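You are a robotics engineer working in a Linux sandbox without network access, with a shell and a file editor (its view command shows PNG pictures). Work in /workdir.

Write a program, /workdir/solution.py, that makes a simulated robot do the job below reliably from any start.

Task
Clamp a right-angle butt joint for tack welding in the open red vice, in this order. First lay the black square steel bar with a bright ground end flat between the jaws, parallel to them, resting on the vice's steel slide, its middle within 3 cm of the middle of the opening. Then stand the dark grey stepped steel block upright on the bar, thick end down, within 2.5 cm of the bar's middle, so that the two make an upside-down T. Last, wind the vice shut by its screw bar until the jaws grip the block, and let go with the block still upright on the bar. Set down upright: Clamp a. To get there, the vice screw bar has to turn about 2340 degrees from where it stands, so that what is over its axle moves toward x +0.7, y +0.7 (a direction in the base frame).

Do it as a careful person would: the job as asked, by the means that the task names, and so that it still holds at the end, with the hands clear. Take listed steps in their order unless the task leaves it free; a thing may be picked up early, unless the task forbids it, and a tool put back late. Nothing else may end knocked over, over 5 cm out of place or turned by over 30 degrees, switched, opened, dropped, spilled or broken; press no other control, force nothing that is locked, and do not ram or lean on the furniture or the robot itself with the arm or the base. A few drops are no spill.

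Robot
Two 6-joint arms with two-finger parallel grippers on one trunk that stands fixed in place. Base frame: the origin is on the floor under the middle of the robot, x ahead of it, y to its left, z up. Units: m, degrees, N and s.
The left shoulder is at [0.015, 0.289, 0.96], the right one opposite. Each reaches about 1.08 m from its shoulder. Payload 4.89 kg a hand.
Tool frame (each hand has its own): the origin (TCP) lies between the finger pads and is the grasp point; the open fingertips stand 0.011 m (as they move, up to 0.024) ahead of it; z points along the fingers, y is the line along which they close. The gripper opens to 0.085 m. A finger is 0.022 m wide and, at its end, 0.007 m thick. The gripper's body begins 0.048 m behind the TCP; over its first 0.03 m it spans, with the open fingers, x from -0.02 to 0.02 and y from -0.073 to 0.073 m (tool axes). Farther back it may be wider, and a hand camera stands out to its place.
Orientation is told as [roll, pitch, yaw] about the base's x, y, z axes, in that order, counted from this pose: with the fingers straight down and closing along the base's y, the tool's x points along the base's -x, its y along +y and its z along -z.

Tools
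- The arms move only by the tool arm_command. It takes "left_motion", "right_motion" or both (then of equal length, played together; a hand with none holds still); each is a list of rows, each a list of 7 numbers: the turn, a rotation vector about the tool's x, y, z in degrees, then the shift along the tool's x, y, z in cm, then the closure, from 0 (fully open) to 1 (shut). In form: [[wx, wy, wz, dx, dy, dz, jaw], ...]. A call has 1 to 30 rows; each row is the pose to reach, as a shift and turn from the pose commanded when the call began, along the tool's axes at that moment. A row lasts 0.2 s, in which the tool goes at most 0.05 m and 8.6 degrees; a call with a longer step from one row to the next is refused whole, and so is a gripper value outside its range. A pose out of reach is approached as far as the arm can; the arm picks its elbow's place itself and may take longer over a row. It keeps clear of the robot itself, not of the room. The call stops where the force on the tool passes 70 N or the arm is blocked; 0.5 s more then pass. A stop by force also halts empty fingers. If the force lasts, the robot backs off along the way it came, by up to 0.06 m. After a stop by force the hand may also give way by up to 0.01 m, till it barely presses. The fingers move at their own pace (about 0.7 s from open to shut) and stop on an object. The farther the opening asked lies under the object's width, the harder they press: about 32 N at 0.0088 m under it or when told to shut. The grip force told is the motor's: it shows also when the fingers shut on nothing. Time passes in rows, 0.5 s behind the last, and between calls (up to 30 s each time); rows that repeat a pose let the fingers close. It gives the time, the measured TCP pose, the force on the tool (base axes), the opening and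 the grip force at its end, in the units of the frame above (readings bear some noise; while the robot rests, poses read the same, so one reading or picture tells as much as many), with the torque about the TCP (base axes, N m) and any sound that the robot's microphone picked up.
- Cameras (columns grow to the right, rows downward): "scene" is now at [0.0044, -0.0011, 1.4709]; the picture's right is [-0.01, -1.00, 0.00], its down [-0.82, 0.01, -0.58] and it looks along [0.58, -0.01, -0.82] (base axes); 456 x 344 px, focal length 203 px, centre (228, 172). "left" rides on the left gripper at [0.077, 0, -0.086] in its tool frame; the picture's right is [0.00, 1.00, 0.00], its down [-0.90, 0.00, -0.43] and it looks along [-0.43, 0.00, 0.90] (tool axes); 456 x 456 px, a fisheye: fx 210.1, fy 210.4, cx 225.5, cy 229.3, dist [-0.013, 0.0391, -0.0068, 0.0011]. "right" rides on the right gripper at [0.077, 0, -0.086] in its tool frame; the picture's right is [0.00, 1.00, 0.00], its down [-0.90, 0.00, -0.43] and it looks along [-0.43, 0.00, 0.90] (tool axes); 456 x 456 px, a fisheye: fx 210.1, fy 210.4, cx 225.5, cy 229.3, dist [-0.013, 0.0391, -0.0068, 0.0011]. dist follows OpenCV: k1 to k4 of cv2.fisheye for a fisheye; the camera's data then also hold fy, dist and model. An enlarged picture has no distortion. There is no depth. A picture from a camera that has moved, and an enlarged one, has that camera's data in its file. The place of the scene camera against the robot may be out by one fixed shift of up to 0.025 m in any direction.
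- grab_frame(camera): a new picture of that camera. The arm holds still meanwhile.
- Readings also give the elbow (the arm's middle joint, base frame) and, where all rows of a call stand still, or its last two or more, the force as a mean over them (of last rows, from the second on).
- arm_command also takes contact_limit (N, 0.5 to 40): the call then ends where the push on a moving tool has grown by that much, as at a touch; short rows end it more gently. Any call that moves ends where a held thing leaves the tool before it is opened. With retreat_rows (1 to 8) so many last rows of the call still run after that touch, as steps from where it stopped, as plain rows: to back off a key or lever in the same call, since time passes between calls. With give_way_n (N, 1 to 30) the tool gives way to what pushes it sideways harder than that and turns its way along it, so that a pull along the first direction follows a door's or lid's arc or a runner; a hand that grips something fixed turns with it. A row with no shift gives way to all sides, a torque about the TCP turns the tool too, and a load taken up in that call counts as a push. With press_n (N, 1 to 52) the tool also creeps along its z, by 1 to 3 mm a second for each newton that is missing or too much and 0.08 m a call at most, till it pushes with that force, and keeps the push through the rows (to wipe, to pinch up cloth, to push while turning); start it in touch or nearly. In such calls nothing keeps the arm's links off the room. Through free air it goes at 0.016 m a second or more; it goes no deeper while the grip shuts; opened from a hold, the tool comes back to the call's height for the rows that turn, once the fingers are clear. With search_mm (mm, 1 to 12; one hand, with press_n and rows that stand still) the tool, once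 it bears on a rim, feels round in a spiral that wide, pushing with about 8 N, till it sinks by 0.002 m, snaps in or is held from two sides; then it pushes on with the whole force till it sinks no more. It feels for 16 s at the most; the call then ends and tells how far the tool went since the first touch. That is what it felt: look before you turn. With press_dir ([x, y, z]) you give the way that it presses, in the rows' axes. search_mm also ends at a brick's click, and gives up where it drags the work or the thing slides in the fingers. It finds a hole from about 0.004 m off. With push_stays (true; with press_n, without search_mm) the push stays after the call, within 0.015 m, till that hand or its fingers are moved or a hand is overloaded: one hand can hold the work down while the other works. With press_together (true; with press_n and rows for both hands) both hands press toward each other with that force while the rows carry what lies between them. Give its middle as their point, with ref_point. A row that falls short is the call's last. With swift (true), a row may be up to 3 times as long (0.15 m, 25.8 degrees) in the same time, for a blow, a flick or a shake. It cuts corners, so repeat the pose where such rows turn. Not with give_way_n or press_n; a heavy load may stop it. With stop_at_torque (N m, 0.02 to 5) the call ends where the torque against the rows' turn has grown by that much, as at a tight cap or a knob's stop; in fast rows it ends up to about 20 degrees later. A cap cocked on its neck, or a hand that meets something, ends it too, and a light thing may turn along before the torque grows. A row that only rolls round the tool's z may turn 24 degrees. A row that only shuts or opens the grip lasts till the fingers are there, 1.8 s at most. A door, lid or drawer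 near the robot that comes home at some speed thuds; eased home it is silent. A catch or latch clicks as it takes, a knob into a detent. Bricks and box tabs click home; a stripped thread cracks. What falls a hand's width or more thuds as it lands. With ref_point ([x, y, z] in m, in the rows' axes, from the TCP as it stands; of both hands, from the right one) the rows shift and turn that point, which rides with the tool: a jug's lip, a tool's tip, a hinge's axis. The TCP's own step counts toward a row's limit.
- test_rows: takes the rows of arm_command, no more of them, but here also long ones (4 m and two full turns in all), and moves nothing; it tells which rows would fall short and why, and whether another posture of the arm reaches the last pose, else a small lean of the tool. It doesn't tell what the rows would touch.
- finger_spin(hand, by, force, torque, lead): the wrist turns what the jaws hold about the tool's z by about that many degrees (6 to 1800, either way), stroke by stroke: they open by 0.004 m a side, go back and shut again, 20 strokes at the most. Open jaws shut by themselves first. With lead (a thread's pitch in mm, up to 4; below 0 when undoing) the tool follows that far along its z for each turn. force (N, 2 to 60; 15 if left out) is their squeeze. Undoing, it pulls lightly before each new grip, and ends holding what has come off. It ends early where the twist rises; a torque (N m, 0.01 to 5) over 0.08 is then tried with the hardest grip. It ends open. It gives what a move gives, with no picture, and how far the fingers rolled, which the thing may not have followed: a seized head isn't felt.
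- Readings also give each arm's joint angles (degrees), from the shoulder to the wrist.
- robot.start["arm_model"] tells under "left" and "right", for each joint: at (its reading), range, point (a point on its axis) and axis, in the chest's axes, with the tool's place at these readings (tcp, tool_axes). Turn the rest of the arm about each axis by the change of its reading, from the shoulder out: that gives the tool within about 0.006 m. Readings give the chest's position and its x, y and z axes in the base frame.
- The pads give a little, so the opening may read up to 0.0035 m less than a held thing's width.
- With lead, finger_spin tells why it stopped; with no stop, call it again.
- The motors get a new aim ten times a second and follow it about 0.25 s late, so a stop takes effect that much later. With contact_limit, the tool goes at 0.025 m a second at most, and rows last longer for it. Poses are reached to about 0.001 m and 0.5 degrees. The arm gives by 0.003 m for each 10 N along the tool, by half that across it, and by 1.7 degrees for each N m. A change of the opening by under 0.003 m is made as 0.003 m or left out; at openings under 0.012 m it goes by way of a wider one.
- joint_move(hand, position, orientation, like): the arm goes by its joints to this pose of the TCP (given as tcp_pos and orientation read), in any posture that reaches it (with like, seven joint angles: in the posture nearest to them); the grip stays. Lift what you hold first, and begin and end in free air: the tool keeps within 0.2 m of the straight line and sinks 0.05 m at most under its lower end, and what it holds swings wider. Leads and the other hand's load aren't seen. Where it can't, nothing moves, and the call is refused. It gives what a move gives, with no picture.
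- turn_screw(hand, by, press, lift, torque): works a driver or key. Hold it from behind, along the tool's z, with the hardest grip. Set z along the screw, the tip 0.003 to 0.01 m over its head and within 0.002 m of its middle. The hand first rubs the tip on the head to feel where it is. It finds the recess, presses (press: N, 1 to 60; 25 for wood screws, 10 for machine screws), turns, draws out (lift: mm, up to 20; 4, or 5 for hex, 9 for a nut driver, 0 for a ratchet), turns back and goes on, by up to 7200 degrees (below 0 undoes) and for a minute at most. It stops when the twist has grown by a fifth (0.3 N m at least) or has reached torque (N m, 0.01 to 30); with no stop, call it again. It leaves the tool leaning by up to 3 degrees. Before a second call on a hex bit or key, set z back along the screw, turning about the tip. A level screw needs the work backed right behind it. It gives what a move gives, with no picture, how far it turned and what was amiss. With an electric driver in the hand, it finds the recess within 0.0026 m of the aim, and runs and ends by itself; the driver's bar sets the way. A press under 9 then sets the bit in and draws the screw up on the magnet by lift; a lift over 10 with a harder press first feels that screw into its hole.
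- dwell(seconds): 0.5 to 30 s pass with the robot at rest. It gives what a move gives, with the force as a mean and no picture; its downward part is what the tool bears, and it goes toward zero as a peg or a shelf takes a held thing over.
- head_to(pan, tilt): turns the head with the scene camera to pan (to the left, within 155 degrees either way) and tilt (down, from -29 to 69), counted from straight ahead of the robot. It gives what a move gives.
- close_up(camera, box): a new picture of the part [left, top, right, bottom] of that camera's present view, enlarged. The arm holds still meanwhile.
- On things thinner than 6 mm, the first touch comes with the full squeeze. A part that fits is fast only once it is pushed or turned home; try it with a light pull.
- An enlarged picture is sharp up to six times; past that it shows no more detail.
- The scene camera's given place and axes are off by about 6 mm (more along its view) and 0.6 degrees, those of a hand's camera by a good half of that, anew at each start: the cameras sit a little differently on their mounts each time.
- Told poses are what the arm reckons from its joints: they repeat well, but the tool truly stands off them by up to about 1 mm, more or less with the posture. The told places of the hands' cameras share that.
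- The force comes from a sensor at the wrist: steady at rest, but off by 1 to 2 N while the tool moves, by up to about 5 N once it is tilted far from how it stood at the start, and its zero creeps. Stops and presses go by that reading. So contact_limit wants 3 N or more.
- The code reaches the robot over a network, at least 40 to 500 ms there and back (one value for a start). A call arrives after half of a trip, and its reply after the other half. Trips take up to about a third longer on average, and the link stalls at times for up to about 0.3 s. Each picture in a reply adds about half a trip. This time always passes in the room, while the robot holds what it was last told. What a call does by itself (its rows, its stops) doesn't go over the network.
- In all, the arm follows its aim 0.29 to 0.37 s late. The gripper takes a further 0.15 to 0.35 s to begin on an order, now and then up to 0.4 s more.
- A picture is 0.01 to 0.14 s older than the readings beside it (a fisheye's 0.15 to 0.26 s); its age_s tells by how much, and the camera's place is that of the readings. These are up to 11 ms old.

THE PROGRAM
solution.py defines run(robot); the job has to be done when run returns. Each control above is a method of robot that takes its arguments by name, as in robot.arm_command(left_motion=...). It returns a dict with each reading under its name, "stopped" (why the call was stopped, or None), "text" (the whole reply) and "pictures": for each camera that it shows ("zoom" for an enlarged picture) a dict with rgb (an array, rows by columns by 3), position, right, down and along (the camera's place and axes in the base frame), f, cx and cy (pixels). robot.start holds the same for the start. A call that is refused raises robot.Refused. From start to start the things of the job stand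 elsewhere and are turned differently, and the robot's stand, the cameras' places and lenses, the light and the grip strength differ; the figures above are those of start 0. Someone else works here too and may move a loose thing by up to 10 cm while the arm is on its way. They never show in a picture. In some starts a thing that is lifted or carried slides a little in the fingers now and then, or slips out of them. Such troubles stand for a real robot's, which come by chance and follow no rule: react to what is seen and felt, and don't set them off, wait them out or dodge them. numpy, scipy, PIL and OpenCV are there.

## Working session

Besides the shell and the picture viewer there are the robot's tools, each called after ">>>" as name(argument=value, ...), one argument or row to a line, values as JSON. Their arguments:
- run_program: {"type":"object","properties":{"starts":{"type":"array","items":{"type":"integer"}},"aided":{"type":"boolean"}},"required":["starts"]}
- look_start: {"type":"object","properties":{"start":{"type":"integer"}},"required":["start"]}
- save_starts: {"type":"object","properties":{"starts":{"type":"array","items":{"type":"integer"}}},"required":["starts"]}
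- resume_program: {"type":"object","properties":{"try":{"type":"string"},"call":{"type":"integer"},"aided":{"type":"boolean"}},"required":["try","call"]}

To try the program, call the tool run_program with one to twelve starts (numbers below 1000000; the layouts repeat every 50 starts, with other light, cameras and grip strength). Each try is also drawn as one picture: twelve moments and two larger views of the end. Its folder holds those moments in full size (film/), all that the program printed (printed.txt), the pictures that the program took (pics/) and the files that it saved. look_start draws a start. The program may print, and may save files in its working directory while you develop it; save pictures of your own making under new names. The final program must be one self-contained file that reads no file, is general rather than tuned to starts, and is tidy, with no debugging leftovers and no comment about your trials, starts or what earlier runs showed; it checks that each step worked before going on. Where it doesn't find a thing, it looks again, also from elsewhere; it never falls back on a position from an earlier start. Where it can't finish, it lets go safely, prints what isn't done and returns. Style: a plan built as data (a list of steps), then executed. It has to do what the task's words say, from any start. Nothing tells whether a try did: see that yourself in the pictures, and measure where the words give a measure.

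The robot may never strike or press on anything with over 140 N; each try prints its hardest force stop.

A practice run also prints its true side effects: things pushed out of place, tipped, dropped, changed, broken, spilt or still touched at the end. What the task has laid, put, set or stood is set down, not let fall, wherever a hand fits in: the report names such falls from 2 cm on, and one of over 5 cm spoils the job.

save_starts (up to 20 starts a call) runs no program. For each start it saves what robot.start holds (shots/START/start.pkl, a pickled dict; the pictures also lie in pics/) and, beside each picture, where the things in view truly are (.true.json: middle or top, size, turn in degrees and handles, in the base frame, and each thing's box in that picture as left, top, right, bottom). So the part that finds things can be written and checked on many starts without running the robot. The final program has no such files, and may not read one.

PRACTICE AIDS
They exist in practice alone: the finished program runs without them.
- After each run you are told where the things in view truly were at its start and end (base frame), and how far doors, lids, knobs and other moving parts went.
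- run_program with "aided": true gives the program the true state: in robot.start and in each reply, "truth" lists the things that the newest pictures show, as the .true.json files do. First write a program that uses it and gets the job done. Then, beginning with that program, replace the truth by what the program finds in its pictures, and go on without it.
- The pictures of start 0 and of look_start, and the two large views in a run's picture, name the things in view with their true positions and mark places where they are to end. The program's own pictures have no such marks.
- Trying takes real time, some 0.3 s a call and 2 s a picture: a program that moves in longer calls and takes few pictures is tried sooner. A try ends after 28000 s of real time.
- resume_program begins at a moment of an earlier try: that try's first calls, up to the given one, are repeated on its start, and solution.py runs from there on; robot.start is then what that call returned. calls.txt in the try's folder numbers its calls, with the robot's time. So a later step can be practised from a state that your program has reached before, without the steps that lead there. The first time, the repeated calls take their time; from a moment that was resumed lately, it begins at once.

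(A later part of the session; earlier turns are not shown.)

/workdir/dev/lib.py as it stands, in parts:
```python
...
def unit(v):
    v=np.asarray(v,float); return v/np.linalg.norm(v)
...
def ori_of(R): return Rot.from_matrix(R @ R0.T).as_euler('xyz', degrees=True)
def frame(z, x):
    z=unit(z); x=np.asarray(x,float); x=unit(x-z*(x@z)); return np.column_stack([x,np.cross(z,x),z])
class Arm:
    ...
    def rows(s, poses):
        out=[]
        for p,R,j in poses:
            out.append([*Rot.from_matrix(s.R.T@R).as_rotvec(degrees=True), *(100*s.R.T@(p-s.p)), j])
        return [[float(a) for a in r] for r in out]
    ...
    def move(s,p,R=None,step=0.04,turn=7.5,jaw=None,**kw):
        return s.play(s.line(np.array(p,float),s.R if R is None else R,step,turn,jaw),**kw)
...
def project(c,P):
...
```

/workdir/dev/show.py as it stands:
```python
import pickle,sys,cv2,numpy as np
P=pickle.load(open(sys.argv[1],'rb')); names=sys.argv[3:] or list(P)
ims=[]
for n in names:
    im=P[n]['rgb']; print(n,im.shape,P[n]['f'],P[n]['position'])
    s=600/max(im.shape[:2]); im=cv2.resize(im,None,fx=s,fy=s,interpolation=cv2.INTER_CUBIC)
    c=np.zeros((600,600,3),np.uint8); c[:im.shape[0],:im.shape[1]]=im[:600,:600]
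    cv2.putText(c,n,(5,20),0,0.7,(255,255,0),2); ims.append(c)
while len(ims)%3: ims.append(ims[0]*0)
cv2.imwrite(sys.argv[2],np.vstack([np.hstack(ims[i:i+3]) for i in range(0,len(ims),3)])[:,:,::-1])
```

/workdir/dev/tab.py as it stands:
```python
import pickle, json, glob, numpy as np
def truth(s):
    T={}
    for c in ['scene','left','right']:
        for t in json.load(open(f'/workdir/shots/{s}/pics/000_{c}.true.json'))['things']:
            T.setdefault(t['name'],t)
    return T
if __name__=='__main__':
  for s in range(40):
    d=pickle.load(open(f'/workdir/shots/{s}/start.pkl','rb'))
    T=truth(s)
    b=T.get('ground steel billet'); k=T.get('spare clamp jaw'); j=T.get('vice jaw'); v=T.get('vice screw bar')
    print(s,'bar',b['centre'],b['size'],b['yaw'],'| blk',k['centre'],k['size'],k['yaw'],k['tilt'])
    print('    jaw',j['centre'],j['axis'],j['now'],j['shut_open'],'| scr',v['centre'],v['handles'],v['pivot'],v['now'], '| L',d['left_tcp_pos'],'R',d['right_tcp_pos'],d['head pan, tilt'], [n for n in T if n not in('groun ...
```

View /workdir/runs/004_start0/film.png

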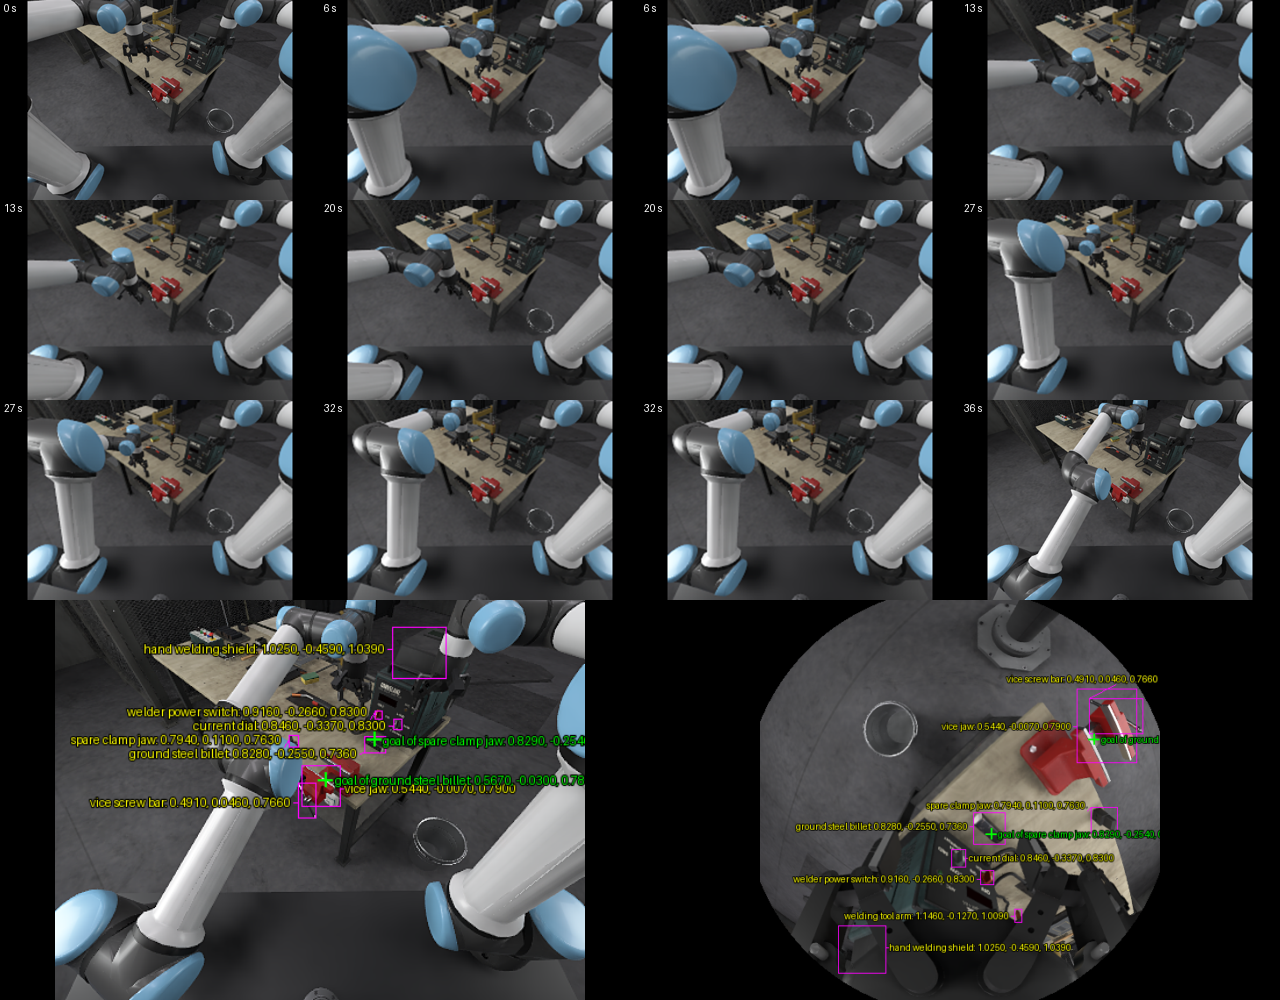

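```bash
cd /workdir; cat > dev/tab2.py <<'E'
import sys; sys.path.insert(0,'dev')
from tab import *
a=np.array([1,-1,0])/2**.5; b=np.array([1,1,0])/2**.5
for s in range(40):
    T=truth(s); piv=np.array(T['vice screw bar']['pivot'])
    f=lambda n:(np.round([(np.array(T[n]['centre'])-piv)@a,(np.array(T[n]['centre'])-piv)@b],3) if n in T else None)
    d=lambda n:np.round([np.hypot(T[n]['centre'][0]-.06,T[n]['centre'][1]-y) for y in (.42,-.42)],2)
    print(s,'piv',np.round([piv@a,piv@b],2),'bar',f('ground steel billet'),d('ground steel billet'),'blk',f('spare clamp jaw'),d('spare clamp jaw'),'dial',f('current dial'),'shield',f('hand welding shield'),T.get('hand welding shield',{}).get('yaw'))
E
python3 dev/tab2.py; python3 - <<'E'
import pickle,numpy as np
for s in range(0,40,3):
    d=pickle.load(open(f'/workdir/shots/{s}/start.pkl','rb'))
    print(s,[(c,p['f'],p['cx'],p['cy'],p['rgb'].shape,p.get('dist'),np.round(p['position']-(np.array(d[c+'_tcp_pos']) if c!='scene' else 0),3)) for c,p in d['pictures'].items() if c!='right'])
E
```

```text
0 piv [0.33 0.38] bar [0.435 0.025] [1.02 0.79] blk [0.153 0.259] [0.8  0.91] dial [ 0.506 -0.021] shield [0.718 0.02 ] -135.0
1 piv [0.33 0.33] bar [0.366 0.063] [0.95 0.74] blk [0.21  0.278] [0.84 0.89] dial [ 0.506 -0.019] shield [0.719 0.021] -135.0
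2 piv [0.33 0.33] bar [0.364 0.257] [0.98 0.91] blk [0.223 0.329] [0.87 0.94] dial [ 0.506 -0.019] shield None None
3 piv [0.38 0.33] bar [0.318 0.198] [0.97 0.86] blk [0.174 0.168] [0.83 0.78] dial None shield None None
4 piv [0.38 0.28] bar [0.39  0.231] [1.04 0.88] blk [0.19  0.322] [0.87 0.89] dial [ 0.506 -0.02 ] shield [0.719 0.021] -135.0
5 piv [0.38 0.28] bar [0.365 0.361] [1.04 0.98] blk [0.142 0.38 ] [0.84 0.93] dial [ 0.506 -0.02 ] shield None None
6 piv [0.43 0.33] bar [0.438 0.009] [1.12 0.8 ] blk [0.249 0.31 ] [0.98 0.96] dial [ 0.506 -0.021] shield None None
7 piv [0.38 0.33] bar [0.341 0.027] [0.98 0.72] blk [0.172 0.463] [0.93 1.07] dial [ 0.505 -0.02 ] shield [0.718 0.02 ] -135.0
8 piv [0.43 0.38] bar [0.243 0.268] [0.98 0.96] blk [0.25  0.117] [0.95 0.82] dial None shield None None
9 piv [0.33 0.33] bar [0.217 0.135] [0.81 0.75] blk [0.153 0.291] [0.79 0.89] dial [ 0.506 -0.019] shield None None
10 piv [0.33 0.28] bar [0.334 0.133] [0.92 0.74] blk [0.151 0.164] [0.74 0.71] dial [ 0.505 -0.02 ] shield [0.719 0.021] -135.0
11 piv [0.33 0.33] bar [0.29  0.372] [0.95 1.  ] blk [0.223 0.313] [0.86 0.92] dial [ 0.506 -0.019] shield None None
12 piv [0.38 0.38] bar [0.255 0.236] [0.93 0.92] blk [0.26  0.441] [1.02 1.12] dial None shield None None
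13 piv [0.38 0.33] bar [0.34  0.267] [1.01 0.93] blk [0.146 0.421] [0.88 1.02] dial [ 0.505 -0.02 ] shield None None
14 piv [0.38 0.33] bar [0.213 0.182] [0.87 0.81] blk [0.146 0.397] [0.87 1.  ] dial [ 0.505 -0.02 ] shield None None
15 piv [0.33 0.28] bar [0.289 0.233] [0.89 0.82] blk [0.204 0.476] [0.89 1.03] dial [ 0.505 -0.02 ] shield [0.719 0.021] -135.0
16 piv [0.38 0.33] bar [0.302 0.091] [0.94 0.76] blk [0.173 0.488] [0.94 1.09] dial [ 0.505 -0.02 ] shield None None
17 piv [0.38 0.33] bar [0.298 0.028] [0.93 0.7 ] blk [0.149 0.373] [0.86 0.98] dial [ 0.505 -0.02 ] shield [0.718 0.02 ] -135.0
18 piv [0.43 0.38] bar [0.24  0.189] [0.95 0.89] blk [0.152 0.476] [0.98 1.14] dial [ 0.506 -0.019] shield None None
19 piv [0.33 0.33] bar [ 0.356 -0.042] [0.94 0.64] blk [0.171 0.17 ] [0.77 0.77] dial [ 0.506 -0.019] shield [0.719 0.021] -135.0
20 piv [0.38 0.33] bar [0.28  0.106] [0.92 0.76] blk [0.169 0.336] [0.87 0.94] dial [ 0.505 -0.02 ] shield None None
21 piv [0.38 0.33] bar [0.291 0.162] [0.94 0.82] blk [0.211 0.306] [0.9  0.93] dial [ 0.505 -0.02 ] shield [0.718 0.02 ] -135.0
22 piv [0.38 0.33] bar [0.195 0.32 ] [0.89 0.93] blk [0.248 0.309] [0.93 0.94] dial [ 0.505 -0.02 ] shield None None
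23 piv [0.38 0.33] bar [0.282 0.432] [1.01 1.07] blk [0.138 0.4  ] [0.87 1.  ] dial [ 0.505 -0.02 ] shield None None
24 piv [0.43 0.28] bar [0.265 0.298] [0.98 0.91] blk [0.193 0.439] [0.96 1.01] dial [ 0.505 -0.02 ] shield [0.718 0.02 ] -135.0
25 piv [0.33 0.33] bar [0.335 0.26 ] [0.95 0.91] blk [0.2   0.168] [0.8  0.78] dial [ 0.506 -0.019] shield [0.719 0.021] -135.0
26 piv [0.33 0.38] bar [0.378 0.229] [1.   0.94] blk [0.175 0.342] [0.85 0.99] dial [ 0.506 -0.021] shield [0.718 0.02 ] -135.0
27 piv [0.33 0.33] bar [0.389 0.033] [0.97 0.72] blk [0.245 0.434] [0.93 1.05] dial [ 0.506 -0.019] shield None None
28 piv [0.38 0.38] bar [ 0.278 -0.052] [0.91 0.66] blk [0.218 0.187] [0.88 0.86] dial [ 0.505 -0.02 ] shield None None
29 piv [0.38 0.38] bar [0.305 0.07 ] [0.95 0.78] blk [0.185 0.465] [0.96 1.12] dial [ 0.505 -0.02 ] shield None None
30 piv [0.38 0.33] bar [0.335 0.321] [1.02 0.98] blk [0.147 0.272] [0.83 0.88] dial [ 0.505 -0.02 ] shield None None
31 piv [0.38 0.33] bar [0.245 0.335] [0.94 0.96] blk [0.149 0.301] [0.84 0.91] dial None shield None None
32 piv [0.38 0.28] bar [0.142 0.349] [0.83 0.9 ] blk [0.137 0.215] [0.79 0.77] dial [ 0.506 -0.02 ] shield [0.72 0.02] -135.0
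33 piv [0.38 0.28] bar [0.214 0.377] [0.91 0.95] blk [0.158 0.17 ] [0.8  0.73] dial [ 0.506 -0.02 ] shield None None
34 piv [0.38 0.33] bar [0.286 0.397] [1.   1.04] blk [0.146 0.407] [0.88 1.01] dial [ 0.505 -0.02 ] shield None None
35 piv [0.38 0.33] bar [0.136 0.389] [0.86 0.99] blk [0.188 0.467] [0.94 1.08] dial [ 0.505 -0.02 ] shield None None
36 piv [0.43 0.33] bar [0.363 0.03 ] [1.05 0.76] blk [0.242 0.283] [0.97 0.93] dial [ 0.506 -0.021] shield None None
37 piv [0.38 0.28] bar [0.35  0.028] [0.99 0.68] blk [0.172 0.469] [0.9  1.03] dial [ 0.506 -0.02 ] shield None None
38 piv [0.38 0.28] bar [ 0.276 -0.028] [0.91 0.6 ] blk [0.239 0.144] [0.88 0.73] dial [ 0.506 -0.02 ] shield None None
39 piv [0.38 0.33] bar [0.273 0.099] [0.91 0.75] blk [0.181 0.419] [0.91 1.03] dial [ 0.505 -0.02 ] shield None None
0 [('scene', 202.7, 228.0, 172.0, (344, 456, 3), None, array([ 4.000e-03, -1.000e-03,  1.471e+00])), ('left', 210.1, 225.5, 229.3, (456, 456, 3), array([-0.013 ,  0.0391, -0.0068,  0.0011]), array([-0.077,  0.001,  0.086]))]
3 [('scene', 170.5, 228.0, 172.0, (344, 456, 3), None, array([ 0.006, -0.024,  1.477])), ('left', 210.1, 225.5, 229.3, (456, 456, 3), array([-0.013 ,  0.0391, -0.0068,  0.0011]), array([-0.077, -0.   ,  0.086]))]
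6 [('scene', 173.3, 228.0, 172.0, (344, 456, 3), None, array([ 0.009, -0.   ,  1.477])), ('left', 210.1, 225.5, 229.3, (456, 456, 3), array([-0.013 ,  0.0391, -0.0068,  0.0011]), array([-0.078,  0.001,  0.086]))]
9 [('scene', 176.7, 228.0, 172.0, (344, 456, 3), None, array([-0.005,  0.009,  1.463])), ('left', 210.1, 225.5, 229.3, (456, 456, 3), array([-0.013 ,  0.0391, -0.0068,  0.0011]), array([-0.077,  0.   ,  0.086]))]
12 [('scene', 213.5, 228.0, 172.0, (344, 456, 3), None, array([ 0.018, -0.006,  1.489])), ('left', 210.1, 225.5, 229.3, (456, 456, 3), array([-0.013 ,  0.0391, -0.0068,  0.0011]), array([-0.077, -0.001,  0.086]))]
15 [('scene', 210.0, 228.0, 172.0, (344, 456, 3), None, array([0.008, 0.004, 1.475])), ('left', 210.1, 225.5, 229.3, (456, 456, 3), array([-0.013 ,  0.0391, -0.0068,  0.0011]), array([-0.077,  0.001,  0.086]))]
18 [('scene', 208.7, 228.0, 172.0, (344, 456, 3), None, array([ 0.019, -0.016,  1.492])), ('left', 210.1, 225.5, 229.3, (456, 456, 3), array([-0.013 ,  0.0391, -0.0068,  0.0011]), array([-0.076, -0.001,  0.086]))]
21 [('scene', 179.4, 228.0, 172.0, (344, 456, 3), None, array([-0.003, -0.019,  1.466])), ('left', 210.1, 225.5, 229.3, (456, 456, 3), array([-0.013 ,  0.0391, -0.0068,  0.0011]), array([-0.076, -0.001,  0.085]))]
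24 [('scene', 190.9, 228.0, 172.0, (344, 456, 3), None, array([ 0.013, -0.045,  1.496])), ('left', 210.1, 225.5, 229.3, (456, 456, 3), array([-0.013 ,  0.0391, -0.0068,  0.0011]), array([-0.076,  0.   ,  0.086]))]
27 [('scene', 236.5, 228.0, 172.0, (344, 456, 3), None, array([0.01 , 0.008, 1.478])), ('left', 210.1, 225.5, 229.3, (456, 456, 3), array([-0.013 ,  0.0391, -0.0068,  0.0011]), array([-0.076, -0.   ,  0.086]))]
30 [('scene', 171.5, 228.0, 172.0, (344, 456, 3), None, array([ 1.000e-03, -1.700e-02,  1.469e+00])), ('left', 210.1, 225.5, 229.3, (456, 456, 3), array([-0.013 ,  0.0391, -0.0068,  0.0011]), array([-0.077,  0.001,  0.086]))]
33 [('scene', 219.6, 228.0, 172.0, (344, 456, 3), None, array([ 0.006, -0.039,  1.484])), ('left', 210.1, 225.5, 229.3, (456, 456, 3), array([-0.013 ,  0.0391, -0.0068,  0.0011]), array([-0.077, -0.001,  0.086]))]
36 [('scene', 235.6, 228.0, 172.0, (344, 456, 3), None, array([ 0.015, -0.004,  1.484])), ('left', 210.1, 225.5, 229.3, (456, 456, 3), array([-0.013 ,  0.0391, -0.0068,  0.0011]), array([-0.076, -0.001,  0.086]))]
39 [('scene', 176.0, 228.0, 172.0, (344, 456, 3), None, array([-0.   ,  0.012,  1.467])), ('left', 210.1, 225.5, 229.3, (456, 456, 3), array([-0.013 ,  0.0391, -0.0068,  0.0011]), array([-0.077,  0.001,  0.086]))]
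```

```bash
cd /workdir; cat > dev/explore2.py <<'E'
def run(robot):
    L=Arm(robot,'left'); Rr=Arm(robot,'right')
    pics={}
    def shot(A,name,pts):
        robot.dwell(seconds=0.5)
        c=robot.grab_frame(camera=A.side)['pictures'][A.side]; pics[name]=c
        for i,(P,h) in enumerate(pts):
            u=project(c,np.array(P))[0]
            r=robot.close_up(camera=A.side,box=[int(max(0,u[0]-h)),int(max(0,u[1]-h)),int(min(455,u[0]+h)),int(min(455,u[1]+h))])
            pics[name+'_z%d'%i]=r['pictures']['zoom']
        print(name,A.p,A.q)
    a=unit([1,-1,0]); b=unit([1,1,0]); up=np.array([0,0,1.])
    piv=np.array([0.503,0.035,0.766]); mid=piv+0.091*a; mid[2]=0.848
    Rd=frame(-up,-a)
    Rg=frame(-up,-b)
    L.move(mid+[0,0,0.10],Rg)
    for j in (0.1,0.2,0.3,0.4,0.5,0.6,0.7,0.8,0.9,1.0):
        r=L.move(L.p,jaw=j); print('jaw',j,L.width)
    for j,off in ((0.6,0),(0.55,0),(0.5,0),(0.6,0.003),(0.6,-0.003),(0.6,0.006),(0.6,-0.006),(0.6,0.009),(0.6,-0.009)):
        L.move(mid+[0,0,0.04]+off*a,Rg); L.move(mid+[0,0,0.04]+off*a,Rg,jaw=j)
        L.move(mid+[0,0,0.0]+off*a,Rg)
        r=L.move(mid+[0,0,-0.04]+off*a,Rg,step=0.0015,contact_limit=4)
        print('probe',j,off,L.width,'a %.1f'%((L.p-piv)@a*1000),L.p[2],L.force,r['left_wrist_torque'])
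        if off==0 and j==0.6:
            print(r['text'])
            Rr.move(mid-b*0.2+[0,0,0.2],frame(-up,-b))
            Rr.move(mid-b*0.2+[0,0,0.0],frame(b*0.7-up*0.7,-b)) 
            shot(Rr,'side',[(mid,60),(mid,35)])
            Rr.move(mid-b*0.22+[0,0,-0.03],frame(b*0.94-up*0.34,-b)) 
            shot(Rr,'side2',[(mid,60),(mid,35)])
    L.move(mid+[0,0,0.06],Rg)
    r=L.move(mid+[0,0,0.06],Rg,jaw=1)
    for nm,p in (('jawtop',mid+0.04*a),('slide',mid)):
        L.move(p+[0,0,0.05],Rg)
        r=L.move(p+[0,0,-0.06],Rg,step=0.002,contact_limit=4); print(nm,L.p,L.force)
        L.move(p+[0,0,0.06],Rg)
    p=np.array([0.70,0.02,0.72]); L.move(p+[0,0,0.2]); L.move(p+[0,0,0.05]); L.move(p,step=0.002,contact_limit=4); print('table closed',L.p,L.force)
    for j in (0.6,0.3,0.0):
        L.move(p+[0,0,0.05]);L.move(p+[0,0,0.05],jaw=j); L.move(p,step=0.002,contact_limit=4); print('table',L.width,L.p,L.force)
    L.move(p+[0,0,0.2])
    pickle.dump(pics,open('explore2.pkl','wb'))
E
cat dev/lib.py dev/explore2.py > solution.py
```

```text
(no output)
```

>>> run_program(
  starts=[0],
)

```text
start 0: the program ran to its end; ended at 127 s after 80 calls; force stops 0; side effects: none; picture: runs/005_start0/film.png
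truly, at the start (base frame, m): ground steel billet middle [0.828, -0.255, 0.736], turned -45.0 degrees; vice jaw middle [0.544, -0.007, 0.79], slid to 0.07 (shut 0.0, open 0.08); spare clamp jaw middle [0.794, 0.11, 0.763], turned -76.0 degrees; vice screw bar middle [0.491, 0.046, 0.766], turned to 4200.0 degrees (shut 0.0, open 200.0); current dial middle [0.846, -0.337, 0.83], turned to 0.0 degrees (shut 0.0, open 180.0); welder power switch middle [0.916, -0.266, 0.83], turned to 0.0 degrees (shut 0.0, open 90.0); hand welding shield middle [1.025, -0.459, 1.039], turned -135.0 degrees
truly, at the end (base frame, m): ground steel billet middle [0.828, -0.255, 0.736], turned -45.0 degrees; vice jaw middle [0.544, -0.007, 0.79], slid to 0.07 (shut 0.0, open 0.08); spare clamp jaw middle [0.794, 0.11, 0.763], turned -76.0 degrees; vice screw bar middle [0.491, 0.046, 0.766], turned to 4200.0 degrees (shut 0.0, open 200.0); welder power switch middle [0.916, -0.266, 0.83], turned to 0.0 degrees (shut 0.0, open 90.0); current dial middle [0.846, -0.337, 0.83], turned to 0.0 degrees (shut 0.0, open 180.0)
truly, parts that move: vice jaw slides from 0 (shut) to 80 (open) mm: 70 at the start, 70 to 70 on the way, 70 at the end; vice screw bar turns from 0 (shut) to 200 (open) degrees: 4200 at the start, 4200 to 4200 on the way, 4200 at the end; current dial turns from 0 (shut) to 180 (open) degrees: 0 at the start, 0 to 0 on the way, 0 at the end; welder power switch turns from 0 (shut) to 90 (open) degrees: 0 at the start, 0 to 0 on the way, 0 at the end; torch trigger slides from 0 (shut) to 6 (open) mm: -0 at the start, -0 to -0 on the way, -0 at the end
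07, 0.03, 0.02]
STOP stopped in row 17 (left hand): the force on the tool changed by as much as was asked; the commanded pose now lies on the row's line, as far along as the tool got
probe 0.6 -0.003 0.034 a 88.9 0.829 [0.4 0.3 1. ] [-0.03, 0.04, 0.01]
STOP stopped in row 13 (left hand): the force on the tool changed by as much as was asked; the commanded pose now lies on the row's line, as far along as the tool got
probe 0.6 0.006 0.034 a 96.2 0.8315 [0.3 0.1 0.1] [0.0, 0.04, 0.0]
STOP stopped in row 4 (left hand): the force on the tool changed by as much as was asked; the commanded pose now lies on the row's line, as far along as the tool got
probe 0.6 -0.006 0.0332 a 86.0 0.8452 [ 3.5 -1.5 -1.2] [-0.08, 0.01, -0.01]
STOP stopped in row 4 (left hand): the force on the tool changed by as much as was asked; the commanded pose now lies on the row's line, as far along as the tool got
probe 0.6 0.009 0.0343 a 103.8 0.8607 [-0.7  0.4  1.4] [-0.01, 0.0, 0.0]
STOP stopped in row 3 (left hand): the force on the tool changed by as much as was asked; the commanded pose now lies on the row's line, as far along as the tool got
probe 0.6 -0.009 0.0343 a 83.4 0.8616 [0.6 1.3 2.4] [-0.02, 0.14, -0.02]
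STOP stopped in row 17 (left hand): the force on the tool changed by as much as was asked; the commanded pose now lies on the row's line, as far along as the tool got
jawtop [ 0.5961 -0.0572  0.8687] [0.5 0.3 1.2]
STOP stopped in row 14 (left hand): the force on the tool changed by as much as was asked; the commanded pose now lies on the row's line, as far along as the tool got
slide [ 0.5679 -0.0294  0.8146] [ 0.8 -0.7  0.3]
STOP stopped in row 8 (left hand): the force on the tool changed by as much as was asked; the commanded pose now lies on the row's line, as far along as the tool got
table closed [0.7003 0.0203 0.7615] [0.4 0.1 0.9]
STOP stopped in row 7 (left hand): the force on the tool changed by as much as was asked; the commanded pose now lies on the row's line, as far along as the tool got
table 0.034 [0.6994 0.0197 0.7617] [0.6 0.2 1. ]
STOP stopped in row 7 (left hand): the force on the tool changed by as much as was asked; the commanded pose now lies on the row's line, as far along as the tool got
table 0.0599 [0.6995 0.0196 0.7617] [0.5 0.4 0.5]
STOP stopped in row 7 (left hand): the force on the tool changed by as much as was asked; the commanded pose now lies on the row's line, as far along as the tool got
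table 0.0848 [0.6993 0.0204 0.7615] [0.2 0.4 0.7]
```

```bash
cd /workdir; cut -c1-220 runs/005_start0/printed.txt | head -90; python3 dev/show.py runs/005_start0/explore2.pkl dev/m1.png
```

```text
jaw 0.1 0.0764
jaw 0.2 0.0683
jaw 0.3 0.0591
jaw 0.4 0.0513
jaw 0.5 0.0424
jaw 0.6 0.0343
jaw 0.7 0.0257
jaw 0.8 0.0175
jaw 0.9 0.0089
jaw 1.0 0.0
STOP stopped in row 17 (left hand): the force on the tool changed by as much as was asked; the commanded pose now lies on the row's line, as far along as the tool got
probe 0.6 0 0.034 a 90.9 0.8278 [0.5 0.1 0.9] [-0.01, 0.07, 0.01]
time_s: 24.5
left_tcp_pos: [0.5674, -0.0291, 0.8278]
left_orientation: [0.2, 0.3, 44.7]
left_force: [0.5, 0.1, 0.9]
left_wrist_torque: [-0.01, 0.07, 0.01]
left_gripper_width: 0.034
left_finger_force: 0.1
left_joint angles: [30.0, 36.1, 0.0, 90.5, 126.3, 89.8, 74.8]
left_elbow: [0.2729, 0.289, 1.3041]
right_tcp_pos: [0.6309, -0.3394, 1.0529]
right_orientation: [0.0, -0.1, 0.0]
right_force: [-0.3, 0.4, 0.0]
right_wrist_torque: [-0.05, -0.04, 0.0]
right_gripper_width: 0.0853
right_finger_force: 0.0
right_joint angles: [-5.4, 10.5, 0.0, 91.7, 102.3, 90.0, -5.4]
right_elbow: [0.1379, -0.4201, 1.3782]
left joints allow a turn about the tool's z of: [250.0, -100.0]
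chest position: [0.0, -0.0001, 0.96]
chest axes: [[1.0, 0.0, 0.0], [0.0, 1.0, 0.0], [0.0, 0.0, 1.0]]
head pan, tilt: [-0.7, 54.6]
stopped in row 17 (left hand): the force on the tool changed by as much as was asked; the commanded pose now lies on the row's line, as far along as the tool got
side [ 0.4261 -0.1699  0.848 ] [-1.1, 21.9, 0.0, 157.8, 214.5, 59.4, -36.4]
side2 [ 0.4237 -0.1724  0.8429] [-4.2, 30.9, 0.0, 159.9, 228.2, 54.8, -36.8]
STOP stopped in row 17 (left hand): the force on the tool changed by as much as was asked; the commanded pose now lies on the row's line, as far along as the tool got
probe 0.55 0 0.0381 a 91.6 0.8283 [ 0.6 -0.1  0.6] [0.0, 0.08, 0.01]
STOP stopped in row 13 (left hand): the force on the tool changed by as much as was asked; the commanded pose now lies on the row's line, as far along as the tool got
probe 0.5 0 0.0429 a 91.4 0.8318 [ 0.4 -0.2  0.1] [0.01, 0.02, 0.01]
STOP stopped in row 16 (left hand): the force on the tool changed by as much as was asked; the commanded pose now lies on the row's line, as far along as the tool got
probe 0.6 0.003 0.034 a 94.5 0.8287 [-0.1  0.6  0.9] [-0.07, 0.03, 0.02]
STOP stopped in row 17 (left hand): the force on the tool changed by as much as was asked; the commanded pose now lies on the row's line, as far along as the tool got
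probe 0.6 -0.003 0.034 a 88.9 0.829 [0.4 0.3 1. ] [-0.03, 0.04, 0.01]
STOP stopped in row 13 (left hand): the force on the tool changed by as much as was asked; the commanded pose now lies on the row's line, as far along as the tool got
probe 0.6 0.006 0.034 a 96.2 0.8315 [0.3 0.1 0.1] [0.0, 0.04, 0.0]
STOP stopped in row 4 (left hand): the force on the tool changed by as much as was asked; the commanded pose now lies on the row's line, as far along as the tool got
probe 0.6 -0.006 0.0332 a 86.0 0.8452 [ 3.5 -1.5 -1.2] [-0.08, 0.01, -0.01]
STOP stopped in row 4 (left hand): the force on the tool changed by as much as was asked; the commanded pose now lies on the row's line, as far along as the tool got
probe 0.6 0.009 0.0343 a 103.8 0.8607 [-0.7  0.4  1.4] [-0.01, 0.0, 0.0]
STOP stopped in row 3 (left hand): the force on the tool changed by as much as was asked; the commanded pose now lies on the row's line, as far along as the tool got
probe 0.6 -0.009 0.0343 a 83.4 0.8616 [0.6 1.3 2.4] [-0.02, 0.14, -0.02]
STOP stopped in row 17 (left hand): the force on the tool changed by as much as was asked; the commanded pose now lies on the row's line, as far along as the tool got
jawtop [ 0.5961 -0.0572  0.8687] [0.5 0.3 1.2]
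STOP stopped in row 14 (left hand): the force on the tool changed by as much as was asked; the commanded pose now lies on the row's line, as far along as the tool got
slide [ 0.5679 -0.0294  0.8146] [ 0.8 -0.7  0.3]
STOP stopped in row 8 (left hand): the force on the tool changed by as much as was asked; the commanded pose now lies on the row's line, as far along as the tool got
table closed [0.7003 0.0203 0.7615] [0.4 0.1 0.9]
STOP stopped in row 7 (left hand): the force on the tool changed by as much as was asked; the commanded pose now lies on the row's line, as far along as the tool got
table 0.034 [0.6994 0.0197 0.7617] [0.6 0.2 1. ]
STOP stopped in row 7 (left hand): the force on the tool changed by as much as was asked; the commanded pose now lies on the row's line, as far along as the tool got
table 0.0599 [0.6995 0.0196 0.7617] [0.5 0.4 0.5]
STOP stopped in row 7 (left hand): the force on the tool changed by as much as was asked; the commanded pose now lies on the row's line, as far along as the tool got
table 0.0848 [0.6993 0.0204 0.7615] [0.2 0.4 0.7]
side (456, 456, 3) 210.1 [ 0.3441 -0.2516  0.8545]
side_z0 (456, 456, 3) 672.3 [ 0.3441 -0.2516  0.8545]
side_z1 (456, 456, 3) 1201.5 [ 0.3441 -0.2516  0.8545]
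side2 (456, 456, 3) 210.1 [ 0.3414 -0.2543  0.8405]
side2_z0 (456, 456, 3) 688.2 [ 0.3414 -0.2542  0.8405]
side2_z1 (456, 456, 3) 1228.9 [ 0.3414 -0.2542  0.8405]
```

View /workdir/dev/m1.png

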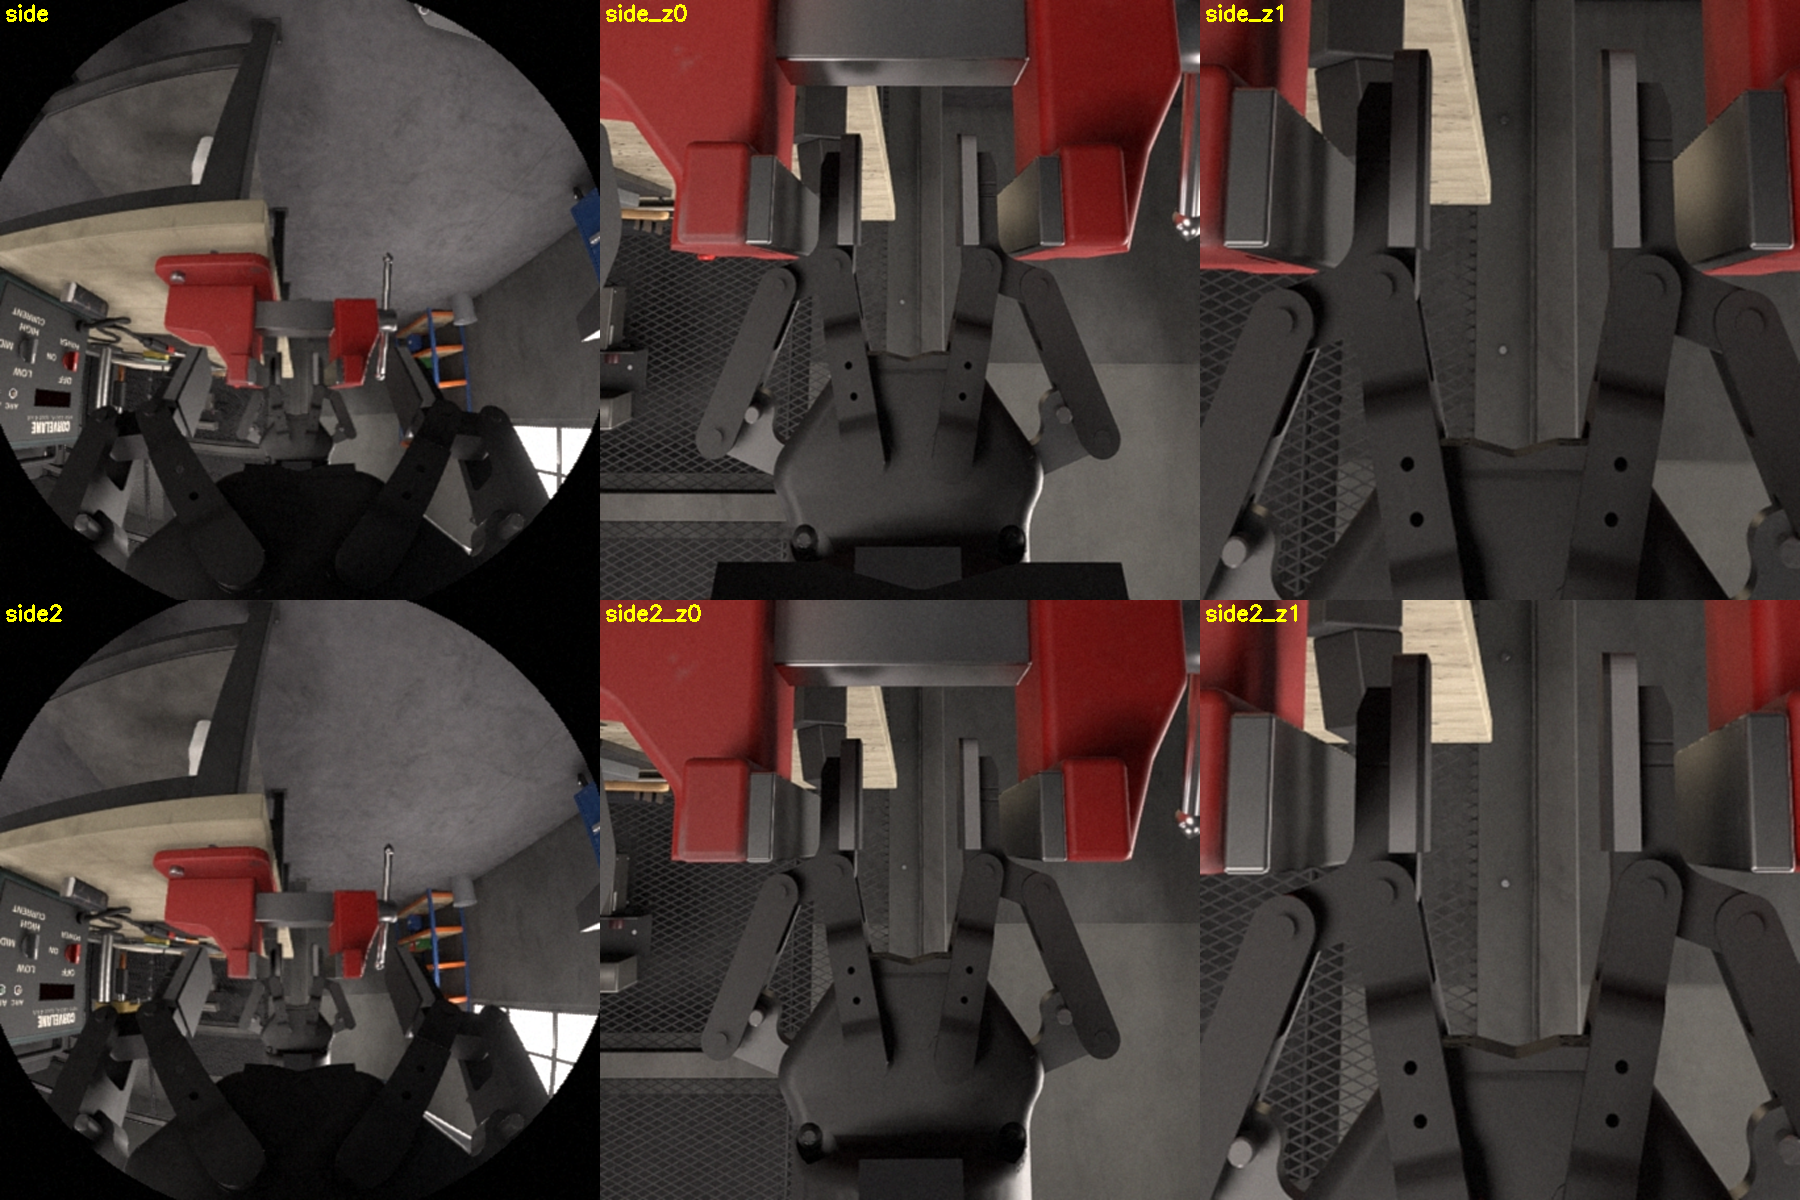

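```bash
cd /workdir; cat > dev/kin.py <<'E'
import numpy as np
from scipy.spatial.transform import Rotation as Rot
def axrot(k,t):
    K=np.array([[0,-k[2],k[1]],[k[2],0,-k[0]],[-k[1],k[0],0]]); return np.eye(3)+np.sin(t)*K+(1-np.cos(t))*K@K
class Kin:
    def __init__(s,start,side):
        m=start['arm_model'][side]; c=np.array(start['chest position'])
        s.use=[i for i in range(7) if np.any(m['axis'][i])]
        s.at=np.array(m['at'])[s.use]; s.range=np.array(m['range'])[s.use]
        s.pt=np.array(m['point'])[s.use]+c; s.ax=np.array(m['axis'])[s.use]; s.ax/=np.linalg.norm(s.ax,axis=1)[:,None]
        s.tcp=np.array(m['tcp'])+c; s.R=np.array(m['tool_axes']).T
    def fk(s,q):
        R=np.eye(3);t=np.zeros(3);P=[];A=[]
        for p,k,d in zip(s.pt,s.ax,np.radians(q-s.at)):
            P.append(R@p+t);A.append(R@k); R=R@axrot(k,d); t=P[-1]-R@p
        return R@s.tcp+t,R@s.R,np.array(P),np.array(A)
    def ik(s,p,R,q,n=60):
        q=np.array(q,float)
        for _ in range(n):
            pp,RR,P,A=s.fk(q)
            e=np.r_[p-pp,0.3*Rot.from_matrix(R@RR.T).as_rotvec()]
            if np.linalg.norm(e)<2e-4: return q,True
            J=np.vstack([np.cross(A,pp-P).T,0.3*A.T])
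            d=np.degrees(J.T@np.linalg.solve(J@J.T+1e-4*np.eye(6),e)); d*=min(1,20/np.abs(d).max())
            q=np.clip(q+d,s.range[:,0],s.range[:,1])
        return q,False
E
cat > dev/reach.py <<'E'
import sys; sys.path.insert(0,'dev')
from tab import *; from kin import *; from lib import *
a=unit([1,-1,0]); b=unit([1,1,0]); up=np.array([0,0,1.])
d=pickle.load(open('shots/0/start.pkl','rb'))
K={s:Kin(d,s) for s in('left','right')}
print(K['left'].fk(np.array([30.0, 36.1, 90.5, 126.3, 89.8, 74.8]))[0], ori_of(K['left'].fk(np.array([30.0, 36.1, 90.5, 126.3, 89.8, 74.8]))[1]))
def best(p,dirs,side):
    for t in range(0,75,5):
        for dd in dirs:
            z=-up*np.cos(np.radians(t))+dd*np.sin(np.radians(t))
            for sg in (1,-1):
                q,ok=K[side].ik(p,frame(z,sg*dd),K[side].at,30)
                if ok and q[2]>12: return t
    return None
for s in range(40):
    T=truth(s); p=np.array(T['ground steel billet']['centre']); p[2]=0.765
    k=np.array(T['spare clamp jaw']['centre']); k[2]=0.775; y=np.radians(T['spare clamp jaw']['yaw']); x=np.array([np.cos(y),np.sin(y),0]); yy=np.cross(up,x)
    def tow(v,side,P): return [v*np.sign(v@(P-K[side].pt[0]))]
    print(s,'bar',[best(p,tow(b,sd,p),sd) for sd in K],'blk y-grip',[best(k,tow(x,sd,k),sd) for sd in K],'x-grip',[best(k,tow(yy,sd,k),sd) for sd in K])
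E
time python3 dev/reach.py
```

```text
[ 0.56752366 -0.02881275  0.82716304] [ 0.22783365  0.26669281 44.79811006]
0 bar [None, 0] blk y-grip [0, 0] x-grip [0, 0]
1 bar [None, 0] blk y-grip [0, 0] x-grip [0, 0]
2 bar [None, 0] blk y-grip [0, 10] x-grip [0, 5]
3 bar [None, 0] blk y-grip [0, 0] x-grip [0, 0]
4 bar [None, 0] blk y-grip [0, 0] x-grip [0, 0]
5 bar [None, 20] blk y-grip [0, 5] x-grip [0, 25]
6 bar [None, 0] blk y-grip [20, 10] x-grip [35, 35]
7 bar [None, 0] blk y-grip [5, None] x-grip [5, None]
8 bar [None, 15] blk y-grip [10, 0] x-grip [20, 0]
9 bar [0, 0] blk y-grip [0, 0] x-grip [0, 0]
10 bar [5, 0] blk y-grip [0, 0] x-grip [0, 0]
11 bar [20, 20] blk y-grip [0, 5] x-grip [0, None]
12 bar [10, 0] blk y-grip [30, None] x-grip [None, None]
13 bar [None, 5] blk y-grip [0, None] x-grip [0, 35]
14 bar [0, 0] blk y-grip [0, 35] x-grip [0, 35]
15 bar [0, 0] blk y-grip [0, None] x-grip [0, 35]
16 bar [None, 0] blk y-grip [20, None] x-grip [5, None]
17 bar [None, 0] blk y-grip [0, 30] x-grip [0, 20]
18 bar [None, 0] blk y-grip [20, None] x-grip [None, None]
19 bar [None, 0] blk y-grip [0, 0] x-grip [0, 0]
20 bar [0, 0] blk y-grip [0, 10] x-grip [0, 10]
21 bar [None, 0] blk y-grip [0, 5] x-grip [0, 15]
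22 bar [0, 5] blk y-grip [5, 10] x-grip [None, 10]
23 bar [None, None] blk y-grip [0, None] x-grip [0, 25]
24 bar [None, 0] blk y-grip [20, 25] x-grip [15, None]
25 bar [None, 0] blk y-grip [0, 0] x-grip [0, 0]
26 bar [None, 5] blk y-grip [0, 20] x-grip [0, None]
27 bar [None, 0] blk y-grip [None, None] x-grip [5, None]
28 bar [0, 0] blk y-grip [0, 0] x-grip [0, 0]
29 bar [None, 0] blk y-grip [None, None] x-grip [15, None]
30 bar [None, 20] blk y-grip [0, 0] x-grip [0, 0]
31 bar [15, 15] blk y-grip [0, 0] x-grip [0, 0]
32 bar [0, 0] blk y-grip [0, 0] x-grip [0, 0]
33 bar [0, 10] blk y-grip [0, 0] x-grip [0, 0]
34 bar [None, 35] blk y-grip [0, 25] x-grip [0, None]
35 bar [0, 20] blk y-grip [10, None] x-grip [10, None]
36 bar [None, 0] blk y-grip [None, 5] x-grip [15, 5]
37 bar [None, 0] blk y-grip [0, None] x-grip [0, 50]
38 bar [0, 0] blk y-grip [0, 0] x-grip [0, 0]
39 bar [0, 0] blk y-grip [0, None] x-grip [0, 30]
real	0m15.829s
user	0m15.846s
sys	0m0.072s
```

```bash
cd /workdir; cat > dev/explore3.py <<'E'
def run(robot):
    T={t['name']:t for t in robot.start['truth']}
    L=Arm(robot,'left')
    a=unit([1,-1,0]); b=unit([1,1,0]); up=np.array([0,0,1.])
    piv=np.array(T['vice screw bar']['pivot'])
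    c=piv-0.012*a
    L.move(c-0.10*a+[0,0,0.2],frame(-up,-a))
    for t in (45,35,25,15,5,0):
        z=a*np.cos(np.radians(t))-up*np.sin(np.radians(t)); R=frame(z,-up)
        r=L.move(c-0.06*a-0.024*z+0.06*up,R)
        print('tilt',t,L.p-(c-0.06*a-0.024*z+0.06*up),L.q)
        for back in (0.05,0.0):
            poses=[(c-back*a-0.024*z+0.065*(up*np.cos(f)+b*np.sin(f)),R,0) for f in np.radians(np.arange(0,361,20))]
            r=robot.test_rows(left_motion=L.rows(poses)); print('   ',back,r['text'])
    print({k:v for k,v in r.items()})
E
cat dev/lib.py dev/explore3.py > solution.py
```

```text
(no output)
```

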